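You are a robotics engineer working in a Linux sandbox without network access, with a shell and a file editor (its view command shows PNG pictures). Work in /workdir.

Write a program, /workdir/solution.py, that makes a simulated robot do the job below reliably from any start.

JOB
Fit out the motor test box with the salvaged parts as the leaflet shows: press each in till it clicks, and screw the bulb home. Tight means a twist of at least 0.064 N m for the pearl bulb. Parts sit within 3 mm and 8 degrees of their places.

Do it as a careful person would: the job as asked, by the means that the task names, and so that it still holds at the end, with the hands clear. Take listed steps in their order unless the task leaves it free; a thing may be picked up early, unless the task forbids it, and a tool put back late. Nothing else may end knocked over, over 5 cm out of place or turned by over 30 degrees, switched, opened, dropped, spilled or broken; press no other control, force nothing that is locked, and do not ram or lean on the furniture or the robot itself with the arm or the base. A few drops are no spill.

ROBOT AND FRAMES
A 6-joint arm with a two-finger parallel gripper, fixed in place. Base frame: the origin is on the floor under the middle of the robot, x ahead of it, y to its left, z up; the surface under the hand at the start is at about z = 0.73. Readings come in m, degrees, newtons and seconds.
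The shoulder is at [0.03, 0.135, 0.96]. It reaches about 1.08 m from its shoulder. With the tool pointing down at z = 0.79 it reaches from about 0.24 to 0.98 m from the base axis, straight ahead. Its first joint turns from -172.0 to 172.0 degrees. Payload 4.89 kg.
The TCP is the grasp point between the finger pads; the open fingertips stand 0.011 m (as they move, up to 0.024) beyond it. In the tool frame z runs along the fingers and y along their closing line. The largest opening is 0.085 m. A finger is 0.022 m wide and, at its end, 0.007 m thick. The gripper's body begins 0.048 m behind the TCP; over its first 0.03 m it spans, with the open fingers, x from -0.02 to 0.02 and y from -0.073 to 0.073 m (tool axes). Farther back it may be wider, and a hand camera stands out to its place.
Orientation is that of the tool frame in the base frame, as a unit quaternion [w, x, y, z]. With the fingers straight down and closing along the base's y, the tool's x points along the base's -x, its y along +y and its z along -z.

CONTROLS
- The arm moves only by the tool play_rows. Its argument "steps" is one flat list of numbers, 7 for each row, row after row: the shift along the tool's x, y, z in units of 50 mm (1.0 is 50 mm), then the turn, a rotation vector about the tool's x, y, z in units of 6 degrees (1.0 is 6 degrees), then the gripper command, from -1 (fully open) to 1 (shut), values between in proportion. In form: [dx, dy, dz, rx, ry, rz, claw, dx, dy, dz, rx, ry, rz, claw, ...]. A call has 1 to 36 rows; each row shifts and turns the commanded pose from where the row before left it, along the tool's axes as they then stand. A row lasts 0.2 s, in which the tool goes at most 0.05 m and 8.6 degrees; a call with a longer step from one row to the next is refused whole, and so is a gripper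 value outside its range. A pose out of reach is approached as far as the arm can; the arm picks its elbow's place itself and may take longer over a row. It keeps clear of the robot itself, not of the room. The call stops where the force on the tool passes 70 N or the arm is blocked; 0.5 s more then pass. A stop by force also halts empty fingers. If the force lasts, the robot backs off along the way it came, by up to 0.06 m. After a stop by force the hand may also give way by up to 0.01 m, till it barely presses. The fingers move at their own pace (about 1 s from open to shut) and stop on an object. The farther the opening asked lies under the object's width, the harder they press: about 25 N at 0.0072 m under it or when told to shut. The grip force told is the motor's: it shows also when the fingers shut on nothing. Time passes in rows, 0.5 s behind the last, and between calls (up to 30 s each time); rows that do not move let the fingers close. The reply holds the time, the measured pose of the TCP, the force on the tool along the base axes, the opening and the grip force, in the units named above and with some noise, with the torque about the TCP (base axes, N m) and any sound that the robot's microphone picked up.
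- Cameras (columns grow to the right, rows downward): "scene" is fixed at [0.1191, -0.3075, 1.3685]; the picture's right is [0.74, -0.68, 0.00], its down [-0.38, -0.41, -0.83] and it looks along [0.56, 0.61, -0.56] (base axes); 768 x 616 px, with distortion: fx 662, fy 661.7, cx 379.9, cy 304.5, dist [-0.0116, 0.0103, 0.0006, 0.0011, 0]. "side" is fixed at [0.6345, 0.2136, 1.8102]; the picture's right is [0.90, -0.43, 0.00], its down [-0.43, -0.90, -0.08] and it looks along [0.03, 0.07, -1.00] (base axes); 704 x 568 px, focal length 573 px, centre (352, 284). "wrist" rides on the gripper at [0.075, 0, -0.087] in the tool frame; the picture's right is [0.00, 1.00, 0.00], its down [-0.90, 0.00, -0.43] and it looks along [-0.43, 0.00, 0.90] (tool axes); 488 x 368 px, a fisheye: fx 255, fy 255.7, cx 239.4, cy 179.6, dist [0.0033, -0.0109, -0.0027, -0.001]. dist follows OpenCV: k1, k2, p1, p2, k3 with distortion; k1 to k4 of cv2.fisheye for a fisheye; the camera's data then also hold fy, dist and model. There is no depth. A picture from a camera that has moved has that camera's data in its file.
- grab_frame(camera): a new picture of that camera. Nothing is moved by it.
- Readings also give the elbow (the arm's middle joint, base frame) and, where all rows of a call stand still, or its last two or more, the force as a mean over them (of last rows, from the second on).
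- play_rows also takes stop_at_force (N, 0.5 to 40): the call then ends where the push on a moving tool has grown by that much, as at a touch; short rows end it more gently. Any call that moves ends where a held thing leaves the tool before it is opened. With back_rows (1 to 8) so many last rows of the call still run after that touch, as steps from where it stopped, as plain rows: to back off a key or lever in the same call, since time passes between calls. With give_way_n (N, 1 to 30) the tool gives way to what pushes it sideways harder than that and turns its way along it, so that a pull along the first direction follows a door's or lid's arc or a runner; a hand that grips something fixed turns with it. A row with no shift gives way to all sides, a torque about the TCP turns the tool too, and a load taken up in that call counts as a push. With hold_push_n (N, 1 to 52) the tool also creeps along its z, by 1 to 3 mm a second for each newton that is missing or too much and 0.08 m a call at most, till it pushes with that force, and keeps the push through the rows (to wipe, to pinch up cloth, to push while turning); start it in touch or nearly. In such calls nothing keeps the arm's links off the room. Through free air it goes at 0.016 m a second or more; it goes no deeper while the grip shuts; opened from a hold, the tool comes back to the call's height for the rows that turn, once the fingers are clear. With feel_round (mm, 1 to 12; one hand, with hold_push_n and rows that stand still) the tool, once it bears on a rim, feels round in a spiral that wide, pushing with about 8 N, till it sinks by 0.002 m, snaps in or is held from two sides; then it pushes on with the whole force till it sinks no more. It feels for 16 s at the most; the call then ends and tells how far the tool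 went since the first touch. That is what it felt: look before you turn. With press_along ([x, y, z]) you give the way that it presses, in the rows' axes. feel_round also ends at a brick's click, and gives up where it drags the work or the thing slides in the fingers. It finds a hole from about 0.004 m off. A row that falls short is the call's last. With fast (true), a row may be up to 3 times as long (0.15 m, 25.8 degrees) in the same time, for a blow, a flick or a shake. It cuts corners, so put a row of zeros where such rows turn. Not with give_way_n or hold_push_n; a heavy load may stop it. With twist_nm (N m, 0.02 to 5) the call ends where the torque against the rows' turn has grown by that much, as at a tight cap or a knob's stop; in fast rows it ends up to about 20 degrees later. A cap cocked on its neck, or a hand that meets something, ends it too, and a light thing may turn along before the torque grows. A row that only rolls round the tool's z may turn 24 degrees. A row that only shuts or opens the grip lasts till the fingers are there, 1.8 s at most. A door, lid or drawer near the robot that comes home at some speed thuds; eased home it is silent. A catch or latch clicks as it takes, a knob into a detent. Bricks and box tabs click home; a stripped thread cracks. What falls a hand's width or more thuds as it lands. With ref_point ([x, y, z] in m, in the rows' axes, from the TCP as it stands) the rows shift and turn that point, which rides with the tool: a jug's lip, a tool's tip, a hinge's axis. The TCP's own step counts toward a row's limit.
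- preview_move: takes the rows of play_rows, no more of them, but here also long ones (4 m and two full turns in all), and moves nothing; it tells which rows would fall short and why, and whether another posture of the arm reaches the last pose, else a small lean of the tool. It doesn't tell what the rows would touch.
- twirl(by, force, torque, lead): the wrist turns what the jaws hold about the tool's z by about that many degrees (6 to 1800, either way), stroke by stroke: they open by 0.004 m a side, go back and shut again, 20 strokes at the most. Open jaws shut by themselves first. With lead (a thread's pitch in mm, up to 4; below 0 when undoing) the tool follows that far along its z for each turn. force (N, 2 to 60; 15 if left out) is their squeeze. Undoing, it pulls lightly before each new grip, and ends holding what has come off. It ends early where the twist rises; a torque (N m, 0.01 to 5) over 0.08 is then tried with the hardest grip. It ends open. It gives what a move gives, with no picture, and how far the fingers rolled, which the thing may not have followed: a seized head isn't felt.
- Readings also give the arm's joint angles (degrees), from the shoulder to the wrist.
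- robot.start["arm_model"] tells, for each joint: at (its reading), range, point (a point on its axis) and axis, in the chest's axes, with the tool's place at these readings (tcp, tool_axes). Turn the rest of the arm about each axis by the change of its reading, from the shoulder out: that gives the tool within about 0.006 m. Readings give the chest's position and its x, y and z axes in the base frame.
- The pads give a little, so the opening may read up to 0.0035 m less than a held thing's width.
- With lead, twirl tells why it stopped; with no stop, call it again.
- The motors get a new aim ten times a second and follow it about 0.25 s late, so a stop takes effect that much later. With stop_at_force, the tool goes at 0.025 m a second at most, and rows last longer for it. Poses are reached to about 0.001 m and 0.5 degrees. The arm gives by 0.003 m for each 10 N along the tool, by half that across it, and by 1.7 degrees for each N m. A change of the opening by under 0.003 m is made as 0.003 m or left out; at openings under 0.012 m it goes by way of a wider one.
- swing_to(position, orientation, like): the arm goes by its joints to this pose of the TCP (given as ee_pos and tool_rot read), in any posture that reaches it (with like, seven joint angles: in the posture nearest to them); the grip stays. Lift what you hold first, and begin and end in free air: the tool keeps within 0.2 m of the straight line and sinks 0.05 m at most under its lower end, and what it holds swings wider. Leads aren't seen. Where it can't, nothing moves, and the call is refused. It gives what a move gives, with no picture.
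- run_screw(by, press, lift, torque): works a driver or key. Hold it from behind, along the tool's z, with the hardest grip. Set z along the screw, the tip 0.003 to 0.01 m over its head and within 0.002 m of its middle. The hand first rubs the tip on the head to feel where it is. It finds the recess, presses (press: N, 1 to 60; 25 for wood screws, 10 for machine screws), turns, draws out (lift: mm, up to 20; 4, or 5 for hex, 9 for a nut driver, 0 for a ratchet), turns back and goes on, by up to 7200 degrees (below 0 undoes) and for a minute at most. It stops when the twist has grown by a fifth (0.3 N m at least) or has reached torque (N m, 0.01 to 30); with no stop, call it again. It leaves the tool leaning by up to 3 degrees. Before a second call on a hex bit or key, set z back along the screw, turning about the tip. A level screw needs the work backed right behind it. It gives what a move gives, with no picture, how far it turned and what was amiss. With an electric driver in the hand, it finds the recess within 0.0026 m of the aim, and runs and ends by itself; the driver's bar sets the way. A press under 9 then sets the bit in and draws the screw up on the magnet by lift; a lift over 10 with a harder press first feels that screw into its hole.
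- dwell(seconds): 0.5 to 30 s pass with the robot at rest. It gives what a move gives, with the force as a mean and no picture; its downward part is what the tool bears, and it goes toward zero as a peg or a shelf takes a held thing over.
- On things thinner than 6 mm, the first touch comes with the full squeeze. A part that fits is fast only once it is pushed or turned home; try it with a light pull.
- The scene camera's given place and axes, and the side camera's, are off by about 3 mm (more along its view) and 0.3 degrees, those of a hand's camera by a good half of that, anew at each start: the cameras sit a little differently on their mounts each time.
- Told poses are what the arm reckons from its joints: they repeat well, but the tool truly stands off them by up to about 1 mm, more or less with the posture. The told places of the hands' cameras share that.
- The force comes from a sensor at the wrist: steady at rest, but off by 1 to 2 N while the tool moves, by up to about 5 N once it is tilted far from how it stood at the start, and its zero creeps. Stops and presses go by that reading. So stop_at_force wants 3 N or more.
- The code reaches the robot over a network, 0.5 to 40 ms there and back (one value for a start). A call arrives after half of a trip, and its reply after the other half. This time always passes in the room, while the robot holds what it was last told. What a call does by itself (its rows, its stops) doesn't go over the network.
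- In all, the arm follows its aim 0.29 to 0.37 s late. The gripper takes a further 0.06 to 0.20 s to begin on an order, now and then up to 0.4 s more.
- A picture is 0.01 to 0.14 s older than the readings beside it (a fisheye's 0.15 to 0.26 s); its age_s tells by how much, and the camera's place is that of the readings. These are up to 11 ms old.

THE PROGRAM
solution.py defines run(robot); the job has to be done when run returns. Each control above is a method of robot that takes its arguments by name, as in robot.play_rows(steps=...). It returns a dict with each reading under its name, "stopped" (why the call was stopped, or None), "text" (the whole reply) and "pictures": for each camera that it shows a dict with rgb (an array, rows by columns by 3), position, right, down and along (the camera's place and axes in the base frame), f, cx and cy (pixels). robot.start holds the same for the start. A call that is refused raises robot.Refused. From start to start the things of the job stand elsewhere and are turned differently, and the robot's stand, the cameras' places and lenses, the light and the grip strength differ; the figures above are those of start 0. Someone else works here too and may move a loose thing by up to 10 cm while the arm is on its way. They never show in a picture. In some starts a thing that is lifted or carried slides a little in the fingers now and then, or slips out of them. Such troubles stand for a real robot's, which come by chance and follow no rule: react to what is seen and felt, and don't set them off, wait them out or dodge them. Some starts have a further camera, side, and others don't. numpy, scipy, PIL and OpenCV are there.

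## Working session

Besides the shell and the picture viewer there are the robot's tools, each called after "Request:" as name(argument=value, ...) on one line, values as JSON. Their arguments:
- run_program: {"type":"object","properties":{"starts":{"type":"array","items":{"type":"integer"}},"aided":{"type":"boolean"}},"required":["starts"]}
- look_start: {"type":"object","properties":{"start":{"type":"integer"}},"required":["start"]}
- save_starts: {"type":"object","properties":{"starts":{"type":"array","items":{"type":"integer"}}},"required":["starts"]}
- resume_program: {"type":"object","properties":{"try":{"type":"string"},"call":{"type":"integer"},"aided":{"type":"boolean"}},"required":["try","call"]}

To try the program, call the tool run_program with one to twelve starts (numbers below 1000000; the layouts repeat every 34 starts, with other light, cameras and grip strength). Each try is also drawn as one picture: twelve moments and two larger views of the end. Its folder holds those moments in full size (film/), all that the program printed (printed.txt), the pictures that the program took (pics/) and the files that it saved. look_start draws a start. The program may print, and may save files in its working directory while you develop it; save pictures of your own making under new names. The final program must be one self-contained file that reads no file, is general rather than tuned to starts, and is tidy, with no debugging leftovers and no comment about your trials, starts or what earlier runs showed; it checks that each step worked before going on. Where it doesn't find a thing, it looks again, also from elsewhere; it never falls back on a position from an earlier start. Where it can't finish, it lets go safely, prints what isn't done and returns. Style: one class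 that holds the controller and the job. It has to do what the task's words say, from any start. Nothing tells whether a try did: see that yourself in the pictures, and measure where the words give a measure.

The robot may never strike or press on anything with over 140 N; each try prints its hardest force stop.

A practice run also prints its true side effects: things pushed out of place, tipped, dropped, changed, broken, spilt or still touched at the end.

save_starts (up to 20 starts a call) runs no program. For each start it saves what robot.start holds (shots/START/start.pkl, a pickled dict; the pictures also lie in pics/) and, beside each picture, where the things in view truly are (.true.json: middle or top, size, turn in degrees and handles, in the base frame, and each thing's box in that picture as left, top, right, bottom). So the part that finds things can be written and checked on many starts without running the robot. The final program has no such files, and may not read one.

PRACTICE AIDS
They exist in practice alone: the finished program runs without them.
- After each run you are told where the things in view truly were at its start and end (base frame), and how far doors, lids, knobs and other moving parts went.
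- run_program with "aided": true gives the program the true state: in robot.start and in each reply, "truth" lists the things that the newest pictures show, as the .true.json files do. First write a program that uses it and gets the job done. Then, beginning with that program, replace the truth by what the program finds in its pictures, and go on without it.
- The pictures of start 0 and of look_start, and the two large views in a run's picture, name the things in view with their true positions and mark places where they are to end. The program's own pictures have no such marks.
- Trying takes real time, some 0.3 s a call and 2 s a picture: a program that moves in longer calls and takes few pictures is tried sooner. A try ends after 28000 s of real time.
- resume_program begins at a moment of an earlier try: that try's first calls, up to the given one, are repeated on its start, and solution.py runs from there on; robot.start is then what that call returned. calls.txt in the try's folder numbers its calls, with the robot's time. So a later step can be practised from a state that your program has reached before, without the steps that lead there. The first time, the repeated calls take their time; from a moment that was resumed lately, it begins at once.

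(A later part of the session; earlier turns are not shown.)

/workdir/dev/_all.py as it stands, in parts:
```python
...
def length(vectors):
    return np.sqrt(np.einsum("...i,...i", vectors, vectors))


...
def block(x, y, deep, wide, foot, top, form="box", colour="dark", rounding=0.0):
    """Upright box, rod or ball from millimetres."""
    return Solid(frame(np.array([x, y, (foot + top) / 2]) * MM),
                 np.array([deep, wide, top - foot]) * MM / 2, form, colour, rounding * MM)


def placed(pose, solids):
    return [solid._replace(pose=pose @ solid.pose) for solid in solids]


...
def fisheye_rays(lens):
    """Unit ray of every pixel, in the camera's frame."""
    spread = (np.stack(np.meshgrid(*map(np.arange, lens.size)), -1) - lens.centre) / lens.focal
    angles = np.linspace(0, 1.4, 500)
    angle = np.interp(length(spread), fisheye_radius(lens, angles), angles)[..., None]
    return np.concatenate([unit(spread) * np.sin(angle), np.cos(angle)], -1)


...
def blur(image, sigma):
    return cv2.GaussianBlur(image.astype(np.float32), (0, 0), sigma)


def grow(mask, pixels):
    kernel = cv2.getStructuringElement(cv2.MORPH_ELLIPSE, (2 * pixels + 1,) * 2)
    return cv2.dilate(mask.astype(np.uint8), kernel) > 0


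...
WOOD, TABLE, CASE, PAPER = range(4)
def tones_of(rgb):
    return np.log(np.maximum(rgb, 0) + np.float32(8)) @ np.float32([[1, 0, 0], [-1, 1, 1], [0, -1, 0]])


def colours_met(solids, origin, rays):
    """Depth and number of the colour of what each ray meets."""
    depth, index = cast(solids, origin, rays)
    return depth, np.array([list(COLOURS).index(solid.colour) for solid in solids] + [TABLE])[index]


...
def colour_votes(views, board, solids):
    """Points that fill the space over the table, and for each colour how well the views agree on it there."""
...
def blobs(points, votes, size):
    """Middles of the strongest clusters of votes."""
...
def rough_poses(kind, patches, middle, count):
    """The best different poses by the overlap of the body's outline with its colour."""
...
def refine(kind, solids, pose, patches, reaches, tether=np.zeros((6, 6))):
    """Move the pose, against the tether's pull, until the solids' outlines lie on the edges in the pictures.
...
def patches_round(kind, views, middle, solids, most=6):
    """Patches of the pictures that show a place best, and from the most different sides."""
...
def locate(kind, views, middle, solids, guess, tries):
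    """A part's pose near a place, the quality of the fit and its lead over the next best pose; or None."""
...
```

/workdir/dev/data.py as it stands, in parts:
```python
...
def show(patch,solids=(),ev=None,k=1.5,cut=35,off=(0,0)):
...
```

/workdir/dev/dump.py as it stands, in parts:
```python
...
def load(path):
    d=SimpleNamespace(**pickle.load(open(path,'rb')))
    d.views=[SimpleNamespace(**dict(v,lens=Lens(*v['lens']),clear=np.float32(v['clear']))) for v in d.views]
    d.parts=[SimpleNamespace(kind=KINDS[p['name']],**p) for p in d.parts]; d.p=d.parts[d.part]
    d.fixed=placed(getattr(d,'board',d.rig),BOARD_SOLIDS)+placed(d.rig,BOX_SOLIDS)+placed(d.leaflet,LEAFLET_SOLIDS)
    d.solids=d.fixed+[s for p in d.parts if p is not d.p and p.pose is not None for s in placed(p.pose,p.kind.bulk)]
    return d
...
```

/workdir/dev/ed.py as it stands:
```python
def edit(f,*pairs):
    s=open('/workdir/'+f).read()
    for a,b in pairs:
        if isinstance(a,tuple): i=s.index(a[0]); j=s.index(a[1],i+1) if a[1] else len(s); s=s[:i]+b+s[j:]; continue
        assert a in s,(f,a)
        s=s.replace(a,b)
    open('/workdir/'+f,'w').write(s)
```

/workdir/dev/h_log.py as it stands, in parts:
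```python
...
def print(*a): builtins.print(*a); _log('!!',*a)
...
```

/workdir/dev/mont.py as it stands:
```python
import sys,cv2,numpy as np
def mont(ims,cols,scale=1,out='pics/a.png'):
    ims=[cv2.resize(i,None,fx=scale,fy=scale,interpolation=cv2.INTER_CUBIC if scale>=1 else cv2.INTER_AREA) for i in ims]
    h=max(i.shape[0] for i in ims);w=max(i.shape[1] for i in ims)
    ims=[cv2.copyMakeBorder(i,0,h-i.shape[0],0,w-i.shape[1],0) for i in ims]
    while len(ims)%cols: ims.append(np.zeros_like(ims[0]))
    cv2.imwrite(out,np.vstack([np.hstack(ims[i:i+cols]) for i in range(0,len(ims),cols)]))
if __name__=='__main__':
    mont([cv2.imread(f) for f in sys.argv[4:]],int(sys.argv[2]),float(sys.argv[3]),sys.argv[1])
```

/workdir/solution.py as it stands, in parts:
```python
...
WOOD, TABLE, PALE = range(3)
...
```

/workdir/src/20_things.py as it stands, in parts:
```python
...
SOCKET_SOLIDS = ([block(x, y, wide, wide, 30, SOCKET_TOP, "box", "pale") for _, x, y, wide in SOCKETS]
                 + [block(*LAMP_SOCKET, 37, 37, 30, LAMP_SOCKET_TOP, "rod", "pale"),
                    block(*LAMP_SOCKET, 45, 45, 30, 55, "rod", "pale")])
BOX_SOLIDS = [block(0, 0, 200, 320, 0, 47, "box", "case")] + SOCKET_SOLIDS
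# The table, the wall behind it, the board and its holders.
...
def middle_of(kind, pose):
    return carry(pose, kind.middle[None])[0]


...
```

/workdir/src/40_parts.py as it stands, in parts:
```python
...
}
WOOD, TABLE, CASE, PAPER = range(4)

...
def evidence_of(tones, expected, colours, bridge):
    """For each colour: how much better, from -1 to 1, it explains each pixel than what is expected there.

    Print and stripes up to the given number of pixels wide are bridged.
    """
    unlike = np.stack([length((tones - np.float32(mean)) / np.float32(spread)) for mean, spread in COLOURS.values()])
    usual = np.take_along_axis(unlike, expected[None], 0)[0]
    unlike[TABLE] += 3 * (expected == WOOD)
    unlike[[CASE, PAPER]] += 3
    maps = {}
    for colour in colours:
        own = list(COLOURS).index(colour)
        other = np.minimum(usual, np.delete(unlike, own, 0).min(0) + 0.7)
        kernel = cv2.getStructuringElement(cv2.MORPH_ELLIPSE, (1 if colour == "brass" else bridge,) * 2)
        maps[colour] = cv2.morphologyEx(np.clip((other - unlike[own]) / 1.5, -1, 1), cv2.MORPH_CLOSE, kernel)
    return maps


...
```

```bash
cd /workdir && export OMP_NUM_THREADS=1 OPENBLAS_NUM_THREADS=1 && cat dev/dump.py dev/data.py dev/t19.py dev/t20.py dev/ed.py && python3 build.py && time python3 dev/t33.py "black relay"
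```

```text
from data import *
def load(path):
    d=SimpleNamespace(**pickle.load(open(path,'rb')))
    d.views=[SimpleNamespace(**dict(v,lens=Lens(*v['lens']),clear=np.float32(v['clear']))) for v in d.views]
    d.parts=[SimpleNamespace(kind=KINDS[p['name']],**p) for p in d.parts]; d.p=d.parts[d.part]
    d.fixed=placed(getattr(d,'board',d.rig),BOARD_SOLIDS)+placed(d.rig,BOX_SOLIDS)+placed(d.leaflet,LEAFLET_SOLIDS)
    d.solids=d.fixed+[s for p in d.parts if p is not d.p and p.pose is not None for s in placed(p.pose,p.kind.bulk)]
    return d
def true_of(d,pose):
    c=centre(d.p.name,pose); T=[t for t in d.truth if NAME.get(t['name'],t['name'])==d.p.name]
    return min(T,key=lambda t:length(c-t['centre'])) if T else None
from load import *
NAME={'porcelain fuse':'fuse','red jumper link':'jumper link','green pilot light':'pilot light','pearl bulb':'bulb'}
def data(s,cal=True):
    d=pickle.load(open(sorted(glob.glob(f'/workdir/runs/0[01][0189]_start{s}/data.pkl'))[0],'rb'))
    d['views']=[SimpleNamespace(rgb=v['rgb'],lens=Lens(*v['lens']),tool=v['tool'],pose=v['pose'],clear=d['clear']) for v in d['views']]
    for k in('truth','end'):
        d[k+'_all']=d[k]
        d[k]=[dict(t,kind=NAME.get(t['name'],t['name'])) for t in d[k] if t['size'][0]<.1 and 'screw' not in t['name']]
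    if cal:
        d['rig'],d['mount']=pickle.load(open('/workdir/dev/calib.pkl','rb'))[s]
        d['fixed']=placed(d['rig'],BOARD_SOLIDS+BOX_SOLIDS)+placed(d['leaflet'],LEAFLET_SOLIDS)
        for v in d['views']:
            v.pose=v.tool@d['mount']
            if hasattr(S,'white_balance'): v.balance=white_balance(v,d['fixed'])
    return SimpleNamespace(**d)
def crop(v,c,n=160,res=.0005):
    eye=v.pose[:3,3]; z=unit(c-eye); up=UP if abs(z[2])<.97 else -v.pose[:3,1]
    x=unit(np.cross(z,up)); y=np.cross(z,x); g=(np.arange(n)-(n-1)/2)*res
    px=project(v.lens,v.pose,c+g[None,:,None]*x+g[:,None,None]*y)
    return sample(v.rgb,px,cv2.INTER_CUBIC),sample(v.clear,px)
def near_views(d,c,k=6):
    out=[]
    for v in d.views:
        if sample(v.clear,project(v.lens,v.pose,c+lattice(*[[-.012,.012]]*3))[None]).min()>.9: out.append(v)
    return sorted(out,key=lambda v:length(v.pose[:3,3]-c))[:k]
H={'jumper link':36,'fuse':40.6,'blue relay':38,'black relay':40,'pilot light':46,'yellow capacitor':56,'grey capacitor':68,'bulb':71.5}
def centre(k,p): return carry(p,np.array([[0,0,H[k]/2000]]))[0]
def tilt(p): return np.degrees(np.arccos(np.clip(p[2,2],-1,1)))
def tyaw(p): return np.degrees(np.arctan2(-p[1,1],-p[0,1]))
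def rigoff(d,s):
    b={t['name']:t for t in d.truth_all+d.end_all+truth0(s)}['motor test box']; return d.rig[:3,3]-(*b['centre'][:2],.73)
def show(patch,solids=(),ev=None,k=1.5,cut=35,off=(0,0)):
    im=np.clip(patch.rgb,0,255).astype(np.uint8) if ev is None else np.dstack([np.uint8(patch.evidence[ev]*127+128)]*3)
    im=big(im,k)
    if len(solids):
        pts=outline(patch,placed(frame(patch.pose[:3,:2]@np.array(off,float)),solids),.0015)[0]
        for u in (patch_pixels(patch,pts)+.5)*k-.5:
            x,y=np.round(u).astype(int)
            if 0<=x<len(im) and 0<=y<len(im): im[y,x]=(255,255,0)
    c=int(cut*k); return im[c:len(im)-c,c:len(im)-c].copy()
def moved(d,t): return not any(e['kind']==t['kind'] and length(np.subtract(e['centre'],t['centre']))<.002 for e in d.end)
from data import *
from multiprocessing import Pool
R0=pickle.load(open('dev/fit2.pkl','rb'))
def one(s):
    d=data(s); off=rigoff(d,s); t0=time.time(); log=[]; old=locate
    def spy(kind,*a):
        f=old(kind,*a); n=[k for k in KINDS if KINDS[k] is kind][0]
        if f: log.append((s,n,min(length(centre(n,f.pose)-t['centre']-off) for t in d.truth if t['kind']==n)*1000,f.quality,f.found,f))
        return f
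    S.locate=spy; F=survey([t['kind'] for t in d.truth],d.views[:d.marks[0]],d.rig,d.fixed,()); S.locate=old
    return [l[:5]+(any(l[5] is f for _,f in F),) for l in log],time.time()-t0
if __name__=='__main__':
    R=Pool(2).map(one,range(34),1); print('time',np.mean([r[1] for r in R]),max(r[1] for r in R)); R=sum([r[0] for r in R],[])
    for k in KINDS:
        g=[r for r in R if r[1]==k and r[2]<3]; b=[r for r in R if r[1]==k and r[2]>20]
        print(k,len([r for r in g if r[5]]),'good q',np.percentile([r[3] for r in g],[0,10,50]).round(2),'found',np.percentile([r[4] for r in g],[0,10,50]).round(0),'false',len(b),[(round(float(r[3]),2),int(r[4])) for r in sorted(b,key=lambda r:-r[3])[:4]],'| chosen bad',[(r[0],int(r[2]),round(float(r[3]),2)) for r in R if r[1]==k and r[2]>=3 and r[5]])
from data import *
from multiprocessing import Pool
R0=pickle.load(open('dev/fit2.pkl','rb'))
def one(s):
    d=data(s); rs=[dict(r) for r in R0 if r['s']==s]; line=''; t0=time.time()
    for name in KINDS:
        for r,sock in zip([r for r in rs if r['kind']==name],d.rig@socket_poses(name)):
            l=' '+name[:3]
            for step in range(4):
                sol=d.fixed+[x for o in rs if o is not r for x in placed(o['pose'],KINDS[o['kind']].bulk)]
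                m=plan_move(name,r["pose"],sock,d.rig,sol,True)
                if m is None: l+='!NONE'; break
                a,b=180-tilt(r['pose']@m.grasp),180-tilt(m.target.pose@m.grasp); r['pose']=m.target.pose
                l+=('%.1f'%m.worth if m.target.role=='socket' else 'T')+'(%d,%d)'%(a,b)
                if m.target.role=='socket': break
            r['pose']=sock
            if step or m is None or m.worth<-.3: line+=l
    return '%d %.0fs'%(s,time.time()-t0)+line
if __name__=='__main__':
    print('\n'.join(Pool(2).map(one,list(map(int,sys.argv[1:])) or range(34),1)))
def edit(f,*pairs):
    s=open('/workdir/'+f).read()
    for a,b in pairs:
        if isinstance(a,tuple): i=s.index(a[0]); j=s.index(a[1],i+1) if a[1] else len(s); s=s[:i]+b+s[j:]; continue
        assert a in s,(f,a)
        s=s.replace(a,b)
    open('/workdir/'+f,'w').write(s)
1735 lines
start15/surv_378 black at [ 40. -16.  59.] blob#0 off 11 [0.43 0.34 0.14 0.14 0.13 0.14] | q0.29 err 4.8 tilt 78/90 lead 11
start16/surv_474 black at [ 31. -30.  65.] blob#0 off 8 [0.49 0.35 0.23 0.16 0.15 0.14] | q0.23 err 2.2 tilt 53/53 lead 18
start19/surv_344 black at [25. 89. 70.] blob#0 off 8 [0.54 0.33 0.15 0.14 0.14 0.14] | q0.48 err 0.5 tilt 89/90 lead 17
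start20/surv_313 black at [ -1. -45.  81.] blob#0 off 15 [0.24 0.21 0.2  0.16 0.14 0.12] | q0.21 err 24.3 tilt 83/0 lead 2
start30/surv_297 black at [  6. -26.  72.] blob#0 off 5 [0.48 0.24 0.19 0.14 0.14 0.14] | q0.55 err 0.8 tilt 62/62 lead 96
start31/surv_322 black at [-70. -50.  66.] blob#0 off 3 [0.48 0.17 0.21 0.15 0.13 0.13] | q0.30 err 3.9 tilt 161/180 lead 1
real	0m11.597s
user	0m20.268s
sys	0m0.892s
```

View /workdir/pics/a.png

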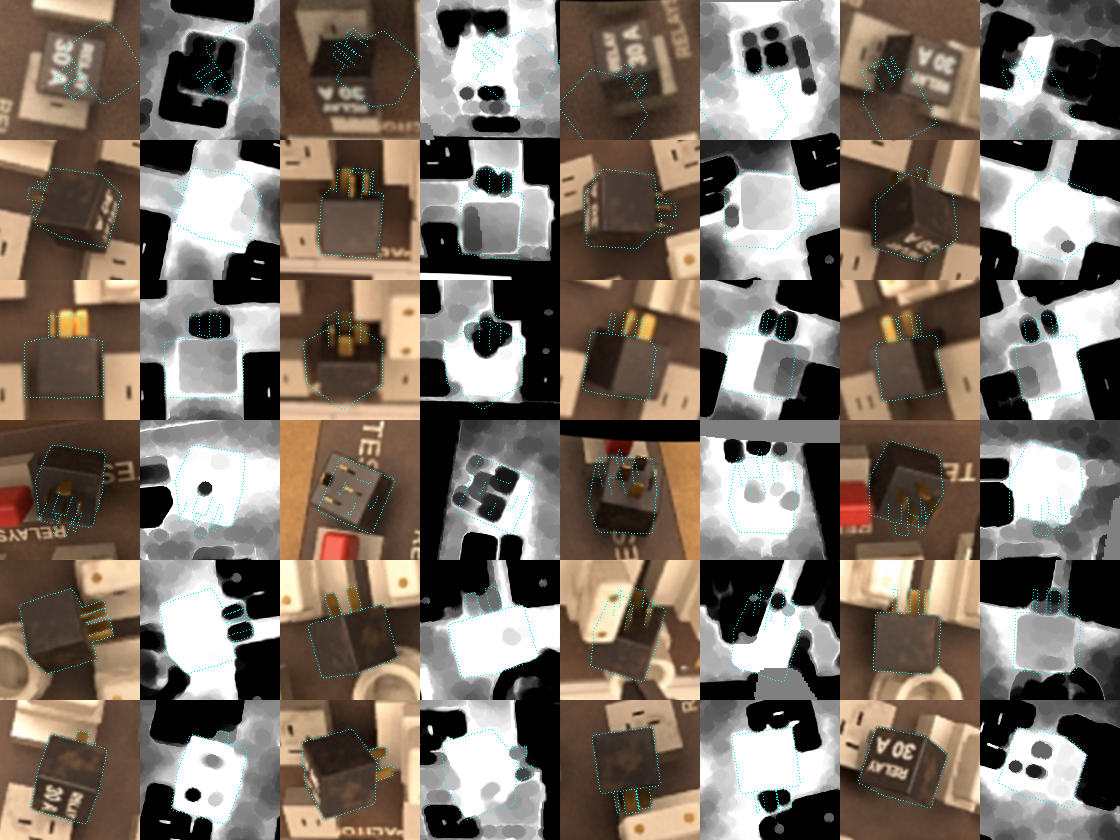

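```bash
cd /workdir && export OMP_NUM_THREADS=1 OPENBLAS_NUM_THREADS=1 && cat dev/load.py && cat > dev/t34.py <<'E'
from dump import *
F=['15/surv_378','16/surv_474','19/surv_344','20/surv_313','30/surv_297','31/surv_322']
ims=[]
for f in F:
    d=load('runs/017_start'+f+'.pkl'); t=[t for t in d.truth if t['name']=='black relay'][0]; c=np.array(t['centre'])
    A=[];B=[]
    for v in d.views:
        eye=v.pose[:3,3]
        if length(eye-c)>.3: continue
        rays=fisheye_rays(v.lens)@v.pose[:3,:3].T; dep,met=colours_met(d.solids,eye,rays)
        off=length(np.cross(rays,c-eye)); T=tones_of(blur(v.rgb,1))-v.balance
        top=np.abs((eye+rays*np.minimum(dep,2)[...,None])[...,2]-.777)<.003
        a=(off<.009)&(v.clear>0)&(dep>length(eye-c)); b=(off>.026)&(off<.05)&(v.clear>0)&~grow(met!=CASE,3)&top
        A.append(T[a]);B.append(T[b])
        if a.sum()>50 and b.sum()>50: print(f,'bal',v.balance.round(2),'relay',np.median(T[a],0).round(2),'case',np.median(T[b],0).round(2),np.percentile(T[b][:,2],[5,95]).round(2))
    A=np.vstack(A);B=np.vstack(B); row=[]
    for i in (0,1):
        im=np.zeros((300,300,3),np.float32)
        for X,ch in((A,2),(B,1)):
            h=np.histogram2d(X[:,2],X[:,i],150,[(3,5),(0,.6)])[0]; im[...,ch]=cv2.resize(np.sqrt(h/h.max())*300,(300,300),interpolation=0)
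        im[::75]=60; im[:,::50]=60; row.append(im[::-1])
    ims.append(np.hstack(row))
cv2.imwrite('pics/a.png',np.clip(np.vstack([np.hstack(ims[i:i+2]) for i in(0,2,4)]),0,255).astype(np.uint8))
E
python3 dev/t34.py
```

```text
import glob,sys,os,pickle,json,time
sys.path.insert(0,'/workdir/dev')
_src=''.join(open(f).read() for f in sorted(glob.glob('/workdir/src/*.py')))
open('/workdir/dev/_all.py','w').write(_src)
import _all as S
from _all import *
from mont import mont
np.set_printoptions(precision=4,suppress=True,linewidth=200)
cv2.setNumThreads(1)
def start(s): return pickle.load(open(f'/workdir/shots/{s}/start.pkl','rb'))
def truth0(s):
    seen={}
    for c in ('scene','side','wrist'):
        for t in json.load(open(f'/workdir/shots/{s}/pics/000_{c}.true.json'))['things']: seen[(t['name'],tuple(t['centre']))]=t
    return list(seen.values())
def wire(im,view,solids,col=(255,255,0),k=1,off=(0,0)):
    for s in solids:
        if s.form=='box':
            c=lattice(*[[-1,1]]*3); segs=[np.linspace(a,b,12) for i,a in enumerate(c) for b in c[:i] if np.abs(a-b).sum()==2]
        else:
            a=np.linspace(0,2*np.pi,30); segs=[np.c_[np.cos(a),np.sin(a),0*a+z] for z in ((-1,1) if s.form=='rod' else (0,))]
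        for g in segs:
            uv=(project(view.lens,view.pose,carry(s.pose,g*s.half))-off+.5)*k-.5
            cv2.polylines(im,[np.round(uv*8).astype(np.int32)],False,col,1,cv2.LINE_AA,3)
def big(rgb,k): return cv2.resize(np.ascontiguousarray(rgb[...,::-1]),None,fx=k,fy=k,interpolation=cv2.INTER_CUBIC)
15/surv_378 bal [ 0.01 -0.    0.22] relay [0.18 0.15 4.35] case [0.28 0.24 4.33] [4.16 4.9 ]
15/surv_378 bal [0.   0.   0.15] relay [0.37 0.64 3.87] case [0.34 0.28 3.95] [3.85 4.12]
15/surv_378 bal [ 0.01 -0.    0.2 ] relay [0.19 0.17 4.03] case [0.29 0.26 4.09] [3.67 4.82]
15/surv_378 bal [0.02 0.01 0.1 ] relay [0.22 0.19 4.23] case [0.28 0.24 4.21] [3.89 4.69]
15/surv_378 bal [0.02 0.01 0.08] relay [0.18 0.14 4.39] case [0.27 0.24 4.36] [4.15 4.87]
15/surv_378 bal [0.02 0.01 0.07] relay [0.18 0.14 4.36] case [0.27 0.23 4.33] [4.08 4.96]
16/surv_474 bal [ 0.01 -0.01  0.07] relay [0.19 0.15 4.  ] case [0.28 0.25 4.26] [4.08 4.81]
16/surv_474 bal [-0.   -0.01  0.14] relay [0.19 0.15 4.32] case [0.35 0.3  4.06] [3.75 4.45]
16/surv_474 bal [ 0.01 -0.    0.04] relay [0.18 0.13 4.18] case [0.31 0.26 4.25] [3.92 4.66]
16/surv_474 bal [ 0.02  0.   -0.05] relay [0.24 0.18 3.78] case [0.28 0.23 4.32] [4.11 4.44]
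16/surv_474 bal [ 0.01 -0.    0.06] relay [0.19 0.14 3.96] case [0.29 0.24 4.18] [3.9  4.34]
19/surv_344 bal [-0.01 -0.01  0.11] relay [0.2  0.16 4.07] case [0.31 0.27 4.11] [3.51 4.24]
19/surv_344 bal [-0.03 -0.01  0.27] relay [0.32 0.28 3.53] case [0.36 0.31 4.04] [3.94 4.2 ]
19/surv_344 bal [-0.01 -0.01  0.21] relay [0.21 0.17 3.98] case [0.31 0.26 3.98] [3.74 4.14]
19/surv_344 bal [-0.01 -0.01  0.19] relay [0.24 0.19 3.89] case [0.3  0.26 4.05] [3.7  4.15]
19/surv_344 bal [-0.01 -0.01  0.09] relay [0.18 0.16 4.35] case [0.29 0.25 4.38] [4.01 4.47]
20/surv_313 bal [-0.04 -0.04  0.12] relay [0.16 0.18 4.42] case [0.33 0.29 4.07] [3.86 4.29]
20/surv_313 bal [-0.03 -0.03  0.11] relay [0.12 0.14 4.93] case [0.29 0.25 4.34] [4.17 4.57]
20/surv_313 bal [-0.04 -0.03  0.07] relay [0.28 0.22 3.34] case [0.34 0.3  4.04] [3.77 4.51]
20/surv_313 bal [-0.03 -0.03  0.2 ] relay [0.18 0.17 4.3 ] case [0.29 0.25 4.15] [3.78 4.52]
20/surv_313 bal [-0.03 -0.02  0.01] relay [0.24 0.24 3.78] case [0.28 0.23 4.28] [4.09 4.42]
20/surv_313 bal [-0.03 -0.03  0.01] relay [0.28 0.23 3.52] case [0.34 0.3  4.15] [3.94 4.62]
20/surv_313 bal [-0.02 -0.02 -0.  ] relay [0.18 0.16 4.6 ] case [0.29 0.24 4.43] [4.17 4.74]
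20/surv_313 bal [-0.03 -0.03  0.1 ] relay [0.12 0.13 4.9 ] case [0.28 0.24 4.33] [4.16 4.76]
30/surv_297 bal [-0.01 -0.02  0.16] relay [0.24 0.21 4.13] case [0.29 0.24 4.32] [4.16 4.54]
30/surv_297 bal [-0.02 -0.02  0.27] relay [0.27 0.22 3.84] case [0.35 0.31 4.1 ] [3.73 4.63]
30/surv_297 bal [-0.01 -0.02  0.16] relay [0.23 0.19 3.77] case [0.29 0.25 4.14] [3.77 4.32]
30/surv_297 bal [-0.   -0.01  0.14] relay [0.2  0.17 4.49] case [0.28 0.24 4.2 ] [3.86 4.44]
30/surv_297 bal [ 0.   -0.01  0.01] relay [0.19 0.16 4.28] case [0.29 0.24 4.42] [4.12 4.6 ]
30/surv_297 bal [-0.   -0.02  0.15] relay [0.23 0.2  4.31] case [0.28 0.24 4.34] [4.16 4.59]
31/surv_322 bal [-0.03 -0.03  0.1 ] relay [0.23 0.23 4.05] case [0.32 0.27 4.3 ] [4.08 4.77]
31/surv_322 bal [-0.01 -0.02  0.07] relay [0.17 0.15 4.63] case [0.28 0.24 4.52] [4.28 4.99]
31/surv_322 bal [-0.02 -0.02  0.11] relay [0.25 0.24 3.65] case [0.34 0.29 4.07] [3.87 4.47]
31/surv_322 bal [-0.02 -0.02  0.13] relay [0.2  0.21 4.09] case [0.28 0.24 4.24] [4.03 4.72]
31/surv_322 bal [-0.02 -0.03  0.1 ] relay [0.24 0.24 3.96] case [0.33 0.29 4.28] [4.06 4.8 ]
```

View /workdir/pics/a.png

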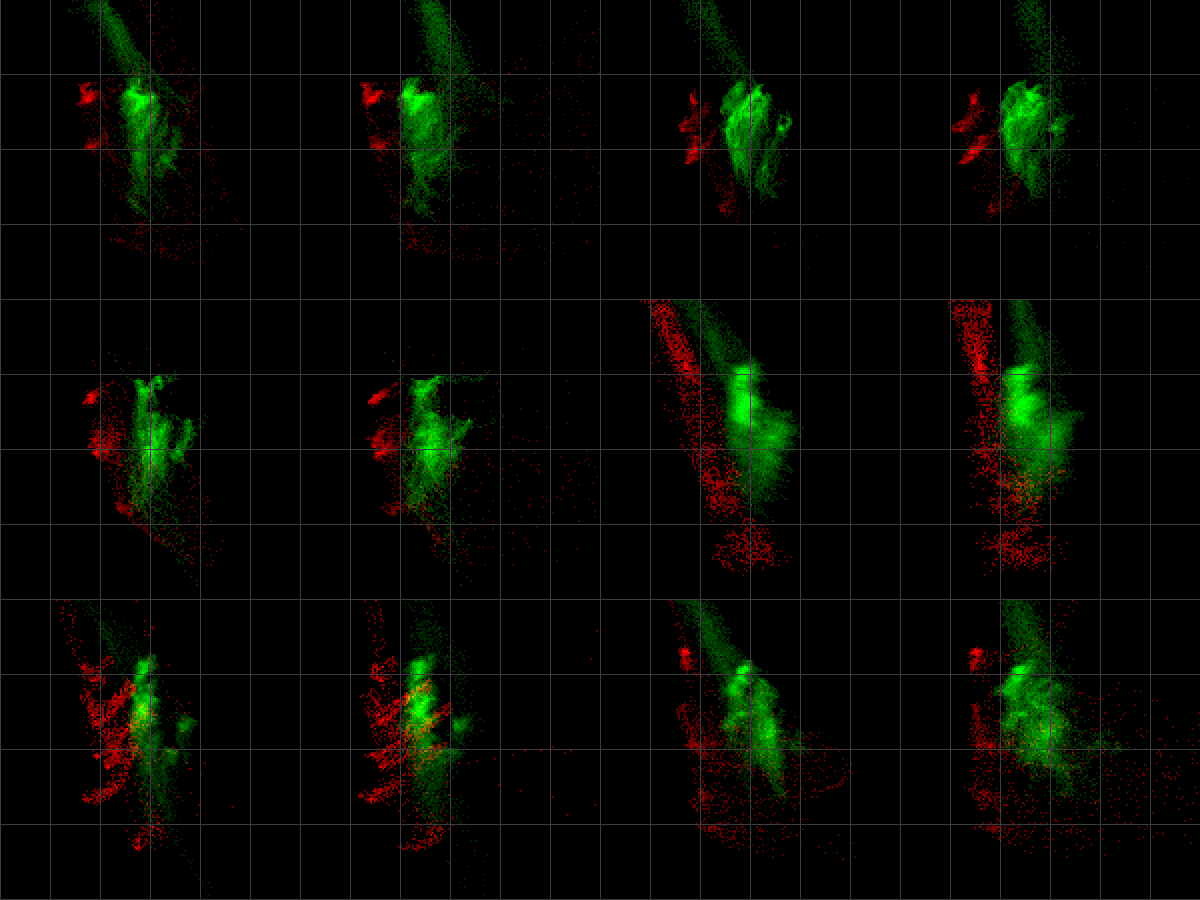

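```bash
cd /workdir && export OMP_NUM_THREADS=1 OPENBLAS_NUM_THREADS=1 && cat > dev/t35.py <<'E'
from dump import *
F=['15/surv_378','16/surv_474','19/surv_344','20/surv_313','30/surv_297','31/surv_322']
ims=[]
old=S.cut_patch
def cp(view,*a):
    p=old(view,*a); T=tones_of(blur(p.rgb,.7))-view.balance; p.evidence['s']=np.clip((.67-T@(1,0,.1))/.04,-1,1); return p
S.cut_patch=cp
for f in F:
    d=load('runs/017_start'+f+'.pkl'); t=[t for t in d.truth if t['name']=='black relay'][0]; c=np.array(t['centre'])
    ps=patches_round(d.p.kind,d.views,c,d.solids)[:4]
    ims.append(np.hstack([show(p,ev=e,k=1,cut=40) for p in ps for e in(None,'s')]))
cv2.imwrite('pics/a.png',np.vstack(ims))
E
python3 dev/t35.py
```

```text
(no output)
```

View /workdir/pics/a.png

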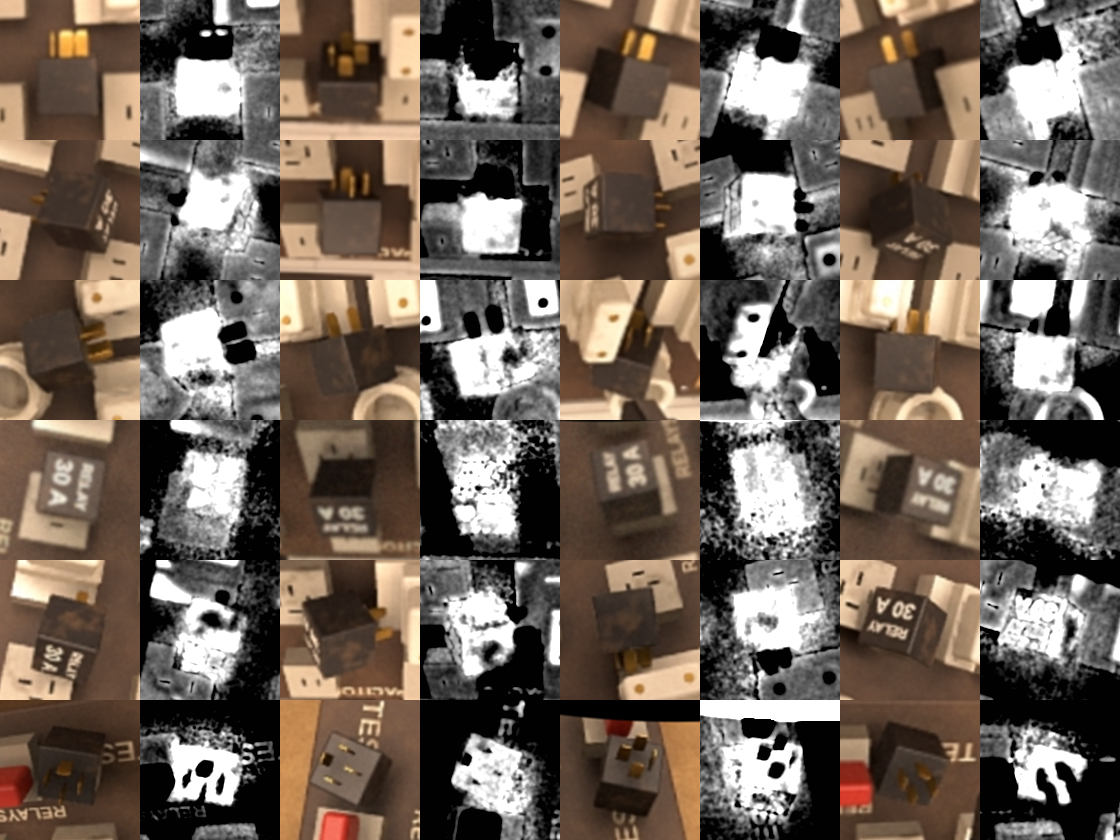

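```bash
cd /workdir && export OMP_NUM_THREADS=1 OPENBLAS_NUM_THREADS=1 && cat > /tmp/e.py <<'E'
import sys; sys.path.insert(0,'/workdir/dev')
from ed import edit
edit('src/20_things.py',
('''BOX_SOLIDS = [block(0, 0, 200, 320, 0, 47, "box", "case")] + SOCKET_SOLIDS''',
'''BOX_SOLIDS = [block(0, 0, 200, 320, 0, 46.9), block(0, 0, 198, 318, 40, 47, "box", "case")] + SOCKET_SOLIDS'''))
edit('src/40_parts.py',
('WOOD, TABLE, CASE, PAPER = range(4)','WOOD, TABLE, CASE, PAPER, PALE, DARK = range(6)'),
('''        kernel = cv2.getStructuringElement(cv2.MORPH_ELLIPSE, (1 if colour == "brass" else bridge,) * 2)
        maps[colour] = cv2.morphologyEx(np.clip((other - unlike[own]) / 1.5, -1, 1), cv2.MORPH_CLOSE, kernel)
''','''        lead = (other - unlike[own]) / 1.5
        if own == DARK:  # The box's top is as dark as a black part, but browner.
            grey = np.minimum((0.665 - tones[..., 0] - 0.1 * tones[..., 2]) / 0.04, (4.9 - tones[..., 2]) / 0.2)
            lead = np.select([expected == CASE, expected == PALE], [grey, np.maximum(grey, lead)], lead)
        kernel = cv2.getStructuringElement(cv2.MORPH_ELLIPSE, (1 if colour == "brass" else bridge,) * 2)
        maps[colour] = cv2.morphologyEx(np.clip(lead, -1, 1), cv2.MORPH_CLOSE, kernel)
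'''))
E
python3 /tmp/e.py; python3 dev/t33.py "black relay"
```

```text
start15/surv_378 black at [ 40. -16.  59.] blob#0 off 12 [0.66 0.14 0.13 0.14 0.14 0.1 ] | q0.29 err 4.5 tilt 79/90 lead 3
start16/surv_474 black at [ 31. -30.  65.] blob#0 off 7 [0.69 0.23 0.14 0.11 0.12 0.11] | q0.42 err 0.6 tilt 54/53 lead 78
start19/surv_344 black at [25. 89. 70.] blob#0 off 8 [0.7  0.14 0.14 0.12 0.11 0.11] | q0.48 err 0.6 tilt 90/90 lead 8
start20/surv_313 black at [ -1. -45.  81.] blob#0 off 3 [0.61 0.21 0.12 0.11 0.11 0.1 ] | q0.40 err 1.6 tilt 3/0 lead 100
start30/surv_297 black at [  6. -26.  72.] blob#0 off 8 [0.61 0.19 0.14 0.14 0.14 0.11] | q0.55 err 0.8 tilt 62/62 lead 100
start31/surv_322 black at [-70. -50.  66.] blob#0 off 3 [0.61 0.17 0.21 0.13 0.13 0.11] | q0.34 err 2.7 tilt 170/180 lead 7
```

View /workdir/pics/a.png

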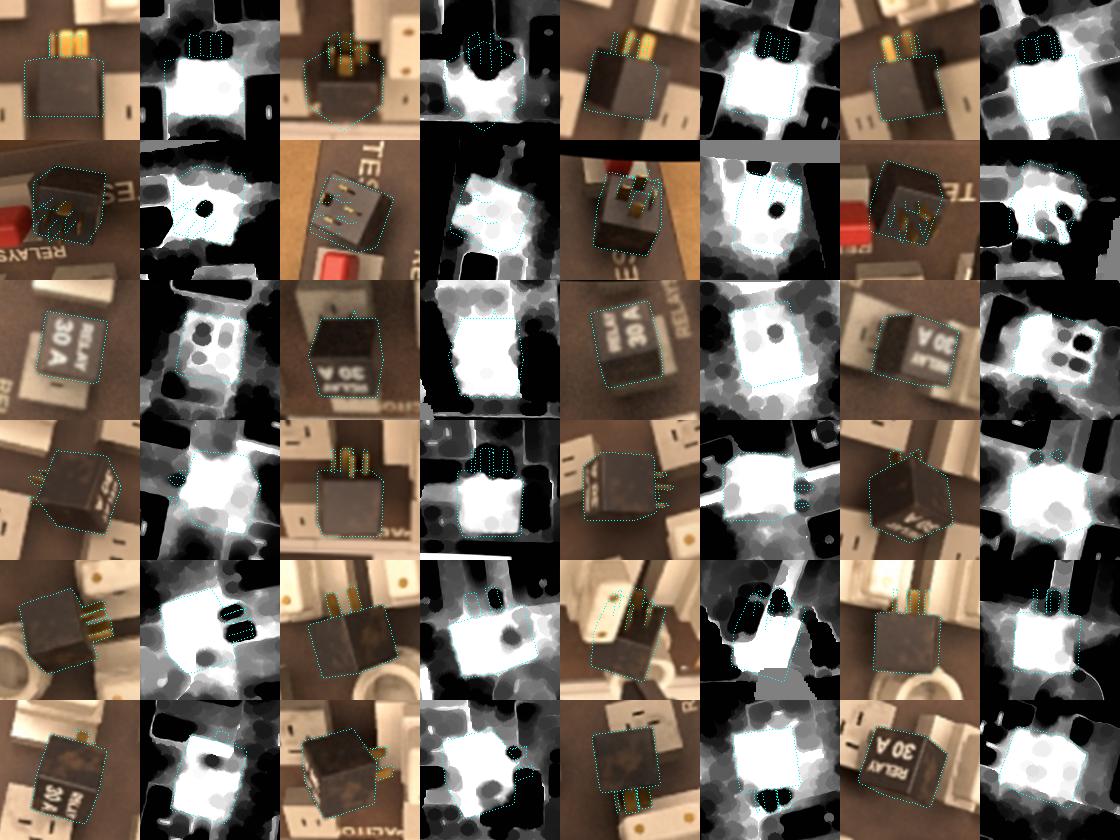

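```bash
cd /workdir && export OMP_NUM_THREADS=1 OPENBLAS_NUM_THREADS=1 && cat > dev/t36.py <<'E'
from dump import *
ims=[]
for f in ['15/surv_378','31/surv_322']:
    d=load('runs/017_start'+f+'.pkl'); t=[t for t in d.truth if t['name']=='black relay'][0]; c=np.array(t['centre']); k=d.p.kind
    print(t, d.rig[:3,3])
    pts,votes=colour_votes(d.views,d.board,d.solids); B=blobs(pts,votes[k.colour],.028); m=B[0][0]
    ps=patches_round(k,d.views,m,d.solids)
    for p in rough_poses(k,ps[:4],m,15):
        r=refine(k,k.body,p,ps,(5,4,3,2,2,1.5)); r2=refine(k,k.body,r.pose,ps,(5,4,3,2,2,1.5))
        print('q%.2f found %.0f -> q%.2f %.0f'%(r.quality,r.found,r2.quality,r2.found),(middle_of(k,r2.pose)-c)*1000,np.degrees(np.arccos(np.abs(r2.pose[2,:3]).max())).round(),np.abs(r2.offsets).max()*1000)
    fit=locate(k,d.views,m,d.solids,None,15)
    ims.append(np.hstack([show(p,placed(fit.pose,k.bulk),k=1.5,cut=45,off=o) for p,o in zip(ps,fit.offsets)]))
    print(fit.offsets*1000,[p.far for p in ps])
cv2.imwrite('pics/a.png',np.vstack(ims))
E
python3 dev/t36.py
```

```text
{'name': 'black relay', 'centre': [0.661, 0.254, 0.79], 'size': [0.029, 0.029, 0.04], 'yaw': 179.0, 'tilt': 90, 'foot_top_z': [0.776, 0.805]} [0.6207 0.2698 0.7305]
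q0.20 found 40 -> q0.21 42 [ 9.1645 -2.9903  2.751 ] 46.0 0.03349828325631065
q0.20 found 40 -> q0.21 41 [ 9.176  -2.994   2.7566] 46.0 0.03202922896403865
q0.25 found 49 -> q0.25 49 [ 9.1038 -3.266   2.3337] 44.0 0.037675547312540116
q0.21 found 42 -> q0.21 42 [ 9.1809 -3.0032  2.441 ] 41.0 0.027025370397981405
q0.20 found 40 -> q0.20 39 [ 9.1385 -2.9777  2.8893] 44.0 0.03586252503455439
q0.22 found 44 -> q0.22 43 [ 9.1945 -2.9876  2.4845] 44.0 0.027816787148333563
q0.22 found 44 -> q0.22 43 [ 9.1945 -2.9876  2.4845] 44.0 0.02781678714833357
q0.25 found 49 -> q0.25 49 [ 9.1038 -3.266   2.3337] 44.0 0.037675547312540185
q0.21 found 42 -> q0.21 42 [ 9.1809 -3.0032  2.441 ] 41.0 0.027025370397981446
q0.25 found 49 -> q0.24 46 [ 8.9187 -3.2822  3.4452] 43.0 0.032940014309711864
q0.25 found 49 -> q0.24 46 [ 8.9187 -3.2822  3.4452] 43.0 0.032940014309711996
q0.25 found 49 -> q0.25 49 [ 9.1038 -3.266   2.3337] 44.0 0.037675547312540365
q0.20 found 40 -> q0.21 41 [ 9.1973 -2.989   2.7687] 46.0 0.03213006694173276
q0.25 found 49 -> q0.25 49 [ 9.1038 -3.266   2.3337] 44.0 0.03767554731254025
q0.25 found 49 -> q0.24 46 [ 8.9187 -3.2822  3.4452] 43.0 0.032940014309711836
[[-0.0047  0.0075]
 [-0.0175 -0.0048]
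 [ 0.0026  0.0041]
 [-0.0177  0.0125]
 [-0.0049 -0.0008]
 [ 0.0184  0.0343]] [np.float64(0.21920621184659791), np.float64(0.25769432584000024), np.float64(0.2660073008345265), np.float64(0.2874669662729243), np.float64(0.22660168598180136), np.float64(0.2358801610838371)]
{'name': 'black relay', 'centre': [0.55, 0.12, 0.796], 'size': [0.029, 0.029, 0.04], 'yaw': -107.0, 'tilt': 180, 'foot_top_z': [0.776, 0.816]} [0.6198 0.1702 0.7297]
q0.24 found 43 -> q0.23 43 [ 1.8009 -1.5092 -6.1307] 20.0 0.016984182084012416
q0.33 found 63 -> q0.34 65 [-0.3346 -1.5113 -6.9234] 9.0 0.054696740573193625
q0.28 found 49 -> q0.29 50 [ 0.1091 -2.9903 -9.0152] 24.0 0.0222470923389385
q0.33 found 63 -> q0.34 65 [-0.3346 -1.5113 -6.9234] 9.0 0.054696740573193556
q0.24 found 43 -> q0.23 43 [ 1.8009 -1.5092 -6.1307] 20.0 0.01698418208401243
q0.29 found 52 -> q0.30 55 [ 1.9893 -1.3657 -8.9472] 32.0 0.016159420227535807
q0.28 found 49 -> q0.29 50 [ 0.1091 -2.9903 -9.0152] 24.0 0.022247092338938436
q0.28 found 49 -> q0.29 50 [ 0.1091 -2.9903 -9.0152] 24.0 0.022247092338938335
q0.30 found 54 -> q0.31 55 [ 2.0654 -1.4462 -9.1268] 30.0 0.018977525365401912
q0.28 found 51 -> q0.31 55 [ 2.0311 -1.4022 -9.0182] 30.0 0.01816796737276958
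q0.28 found 51 -> q0.31 55 [ 2.0311 -1.4022 -9.0182] 30.0 0.01816796737276962
q0.24 found 38 -> q0.28 47 [ 1.9371 -1.5598 -7.3294] 17.0 0.026890745456030967
q0.28 found 49 -> q0.29 50 [ 0.1091 -2.9903 -9.0152] 24.0 0.02224709233893839
q0.24 found 38 -> q0.28 47 [ 1.9371 -1.5598 -7.3294] 17.0 0.026890745456031064
q0.24 found 38 -> q0.28 47 [ 1.9371 -1.5598 -7.3294] 17.0 0.02689074545603099
[[-0.0326  0.0013]
 [ 0.0085  0.0156]
 [ 0.0154  0.0405]
 [ 0.0118  0.004 ]
 [-0.0065  0.0079]
 [ 0.0033  0.0013]] [np.float64(0.18617804709031668), np.float64(0.21990161179322587), np.float64(0.24976625973138078), np.float64(0.260267390673683), np.float64(0.30209368870604375), np.float64(0.3758684729552434)]
```

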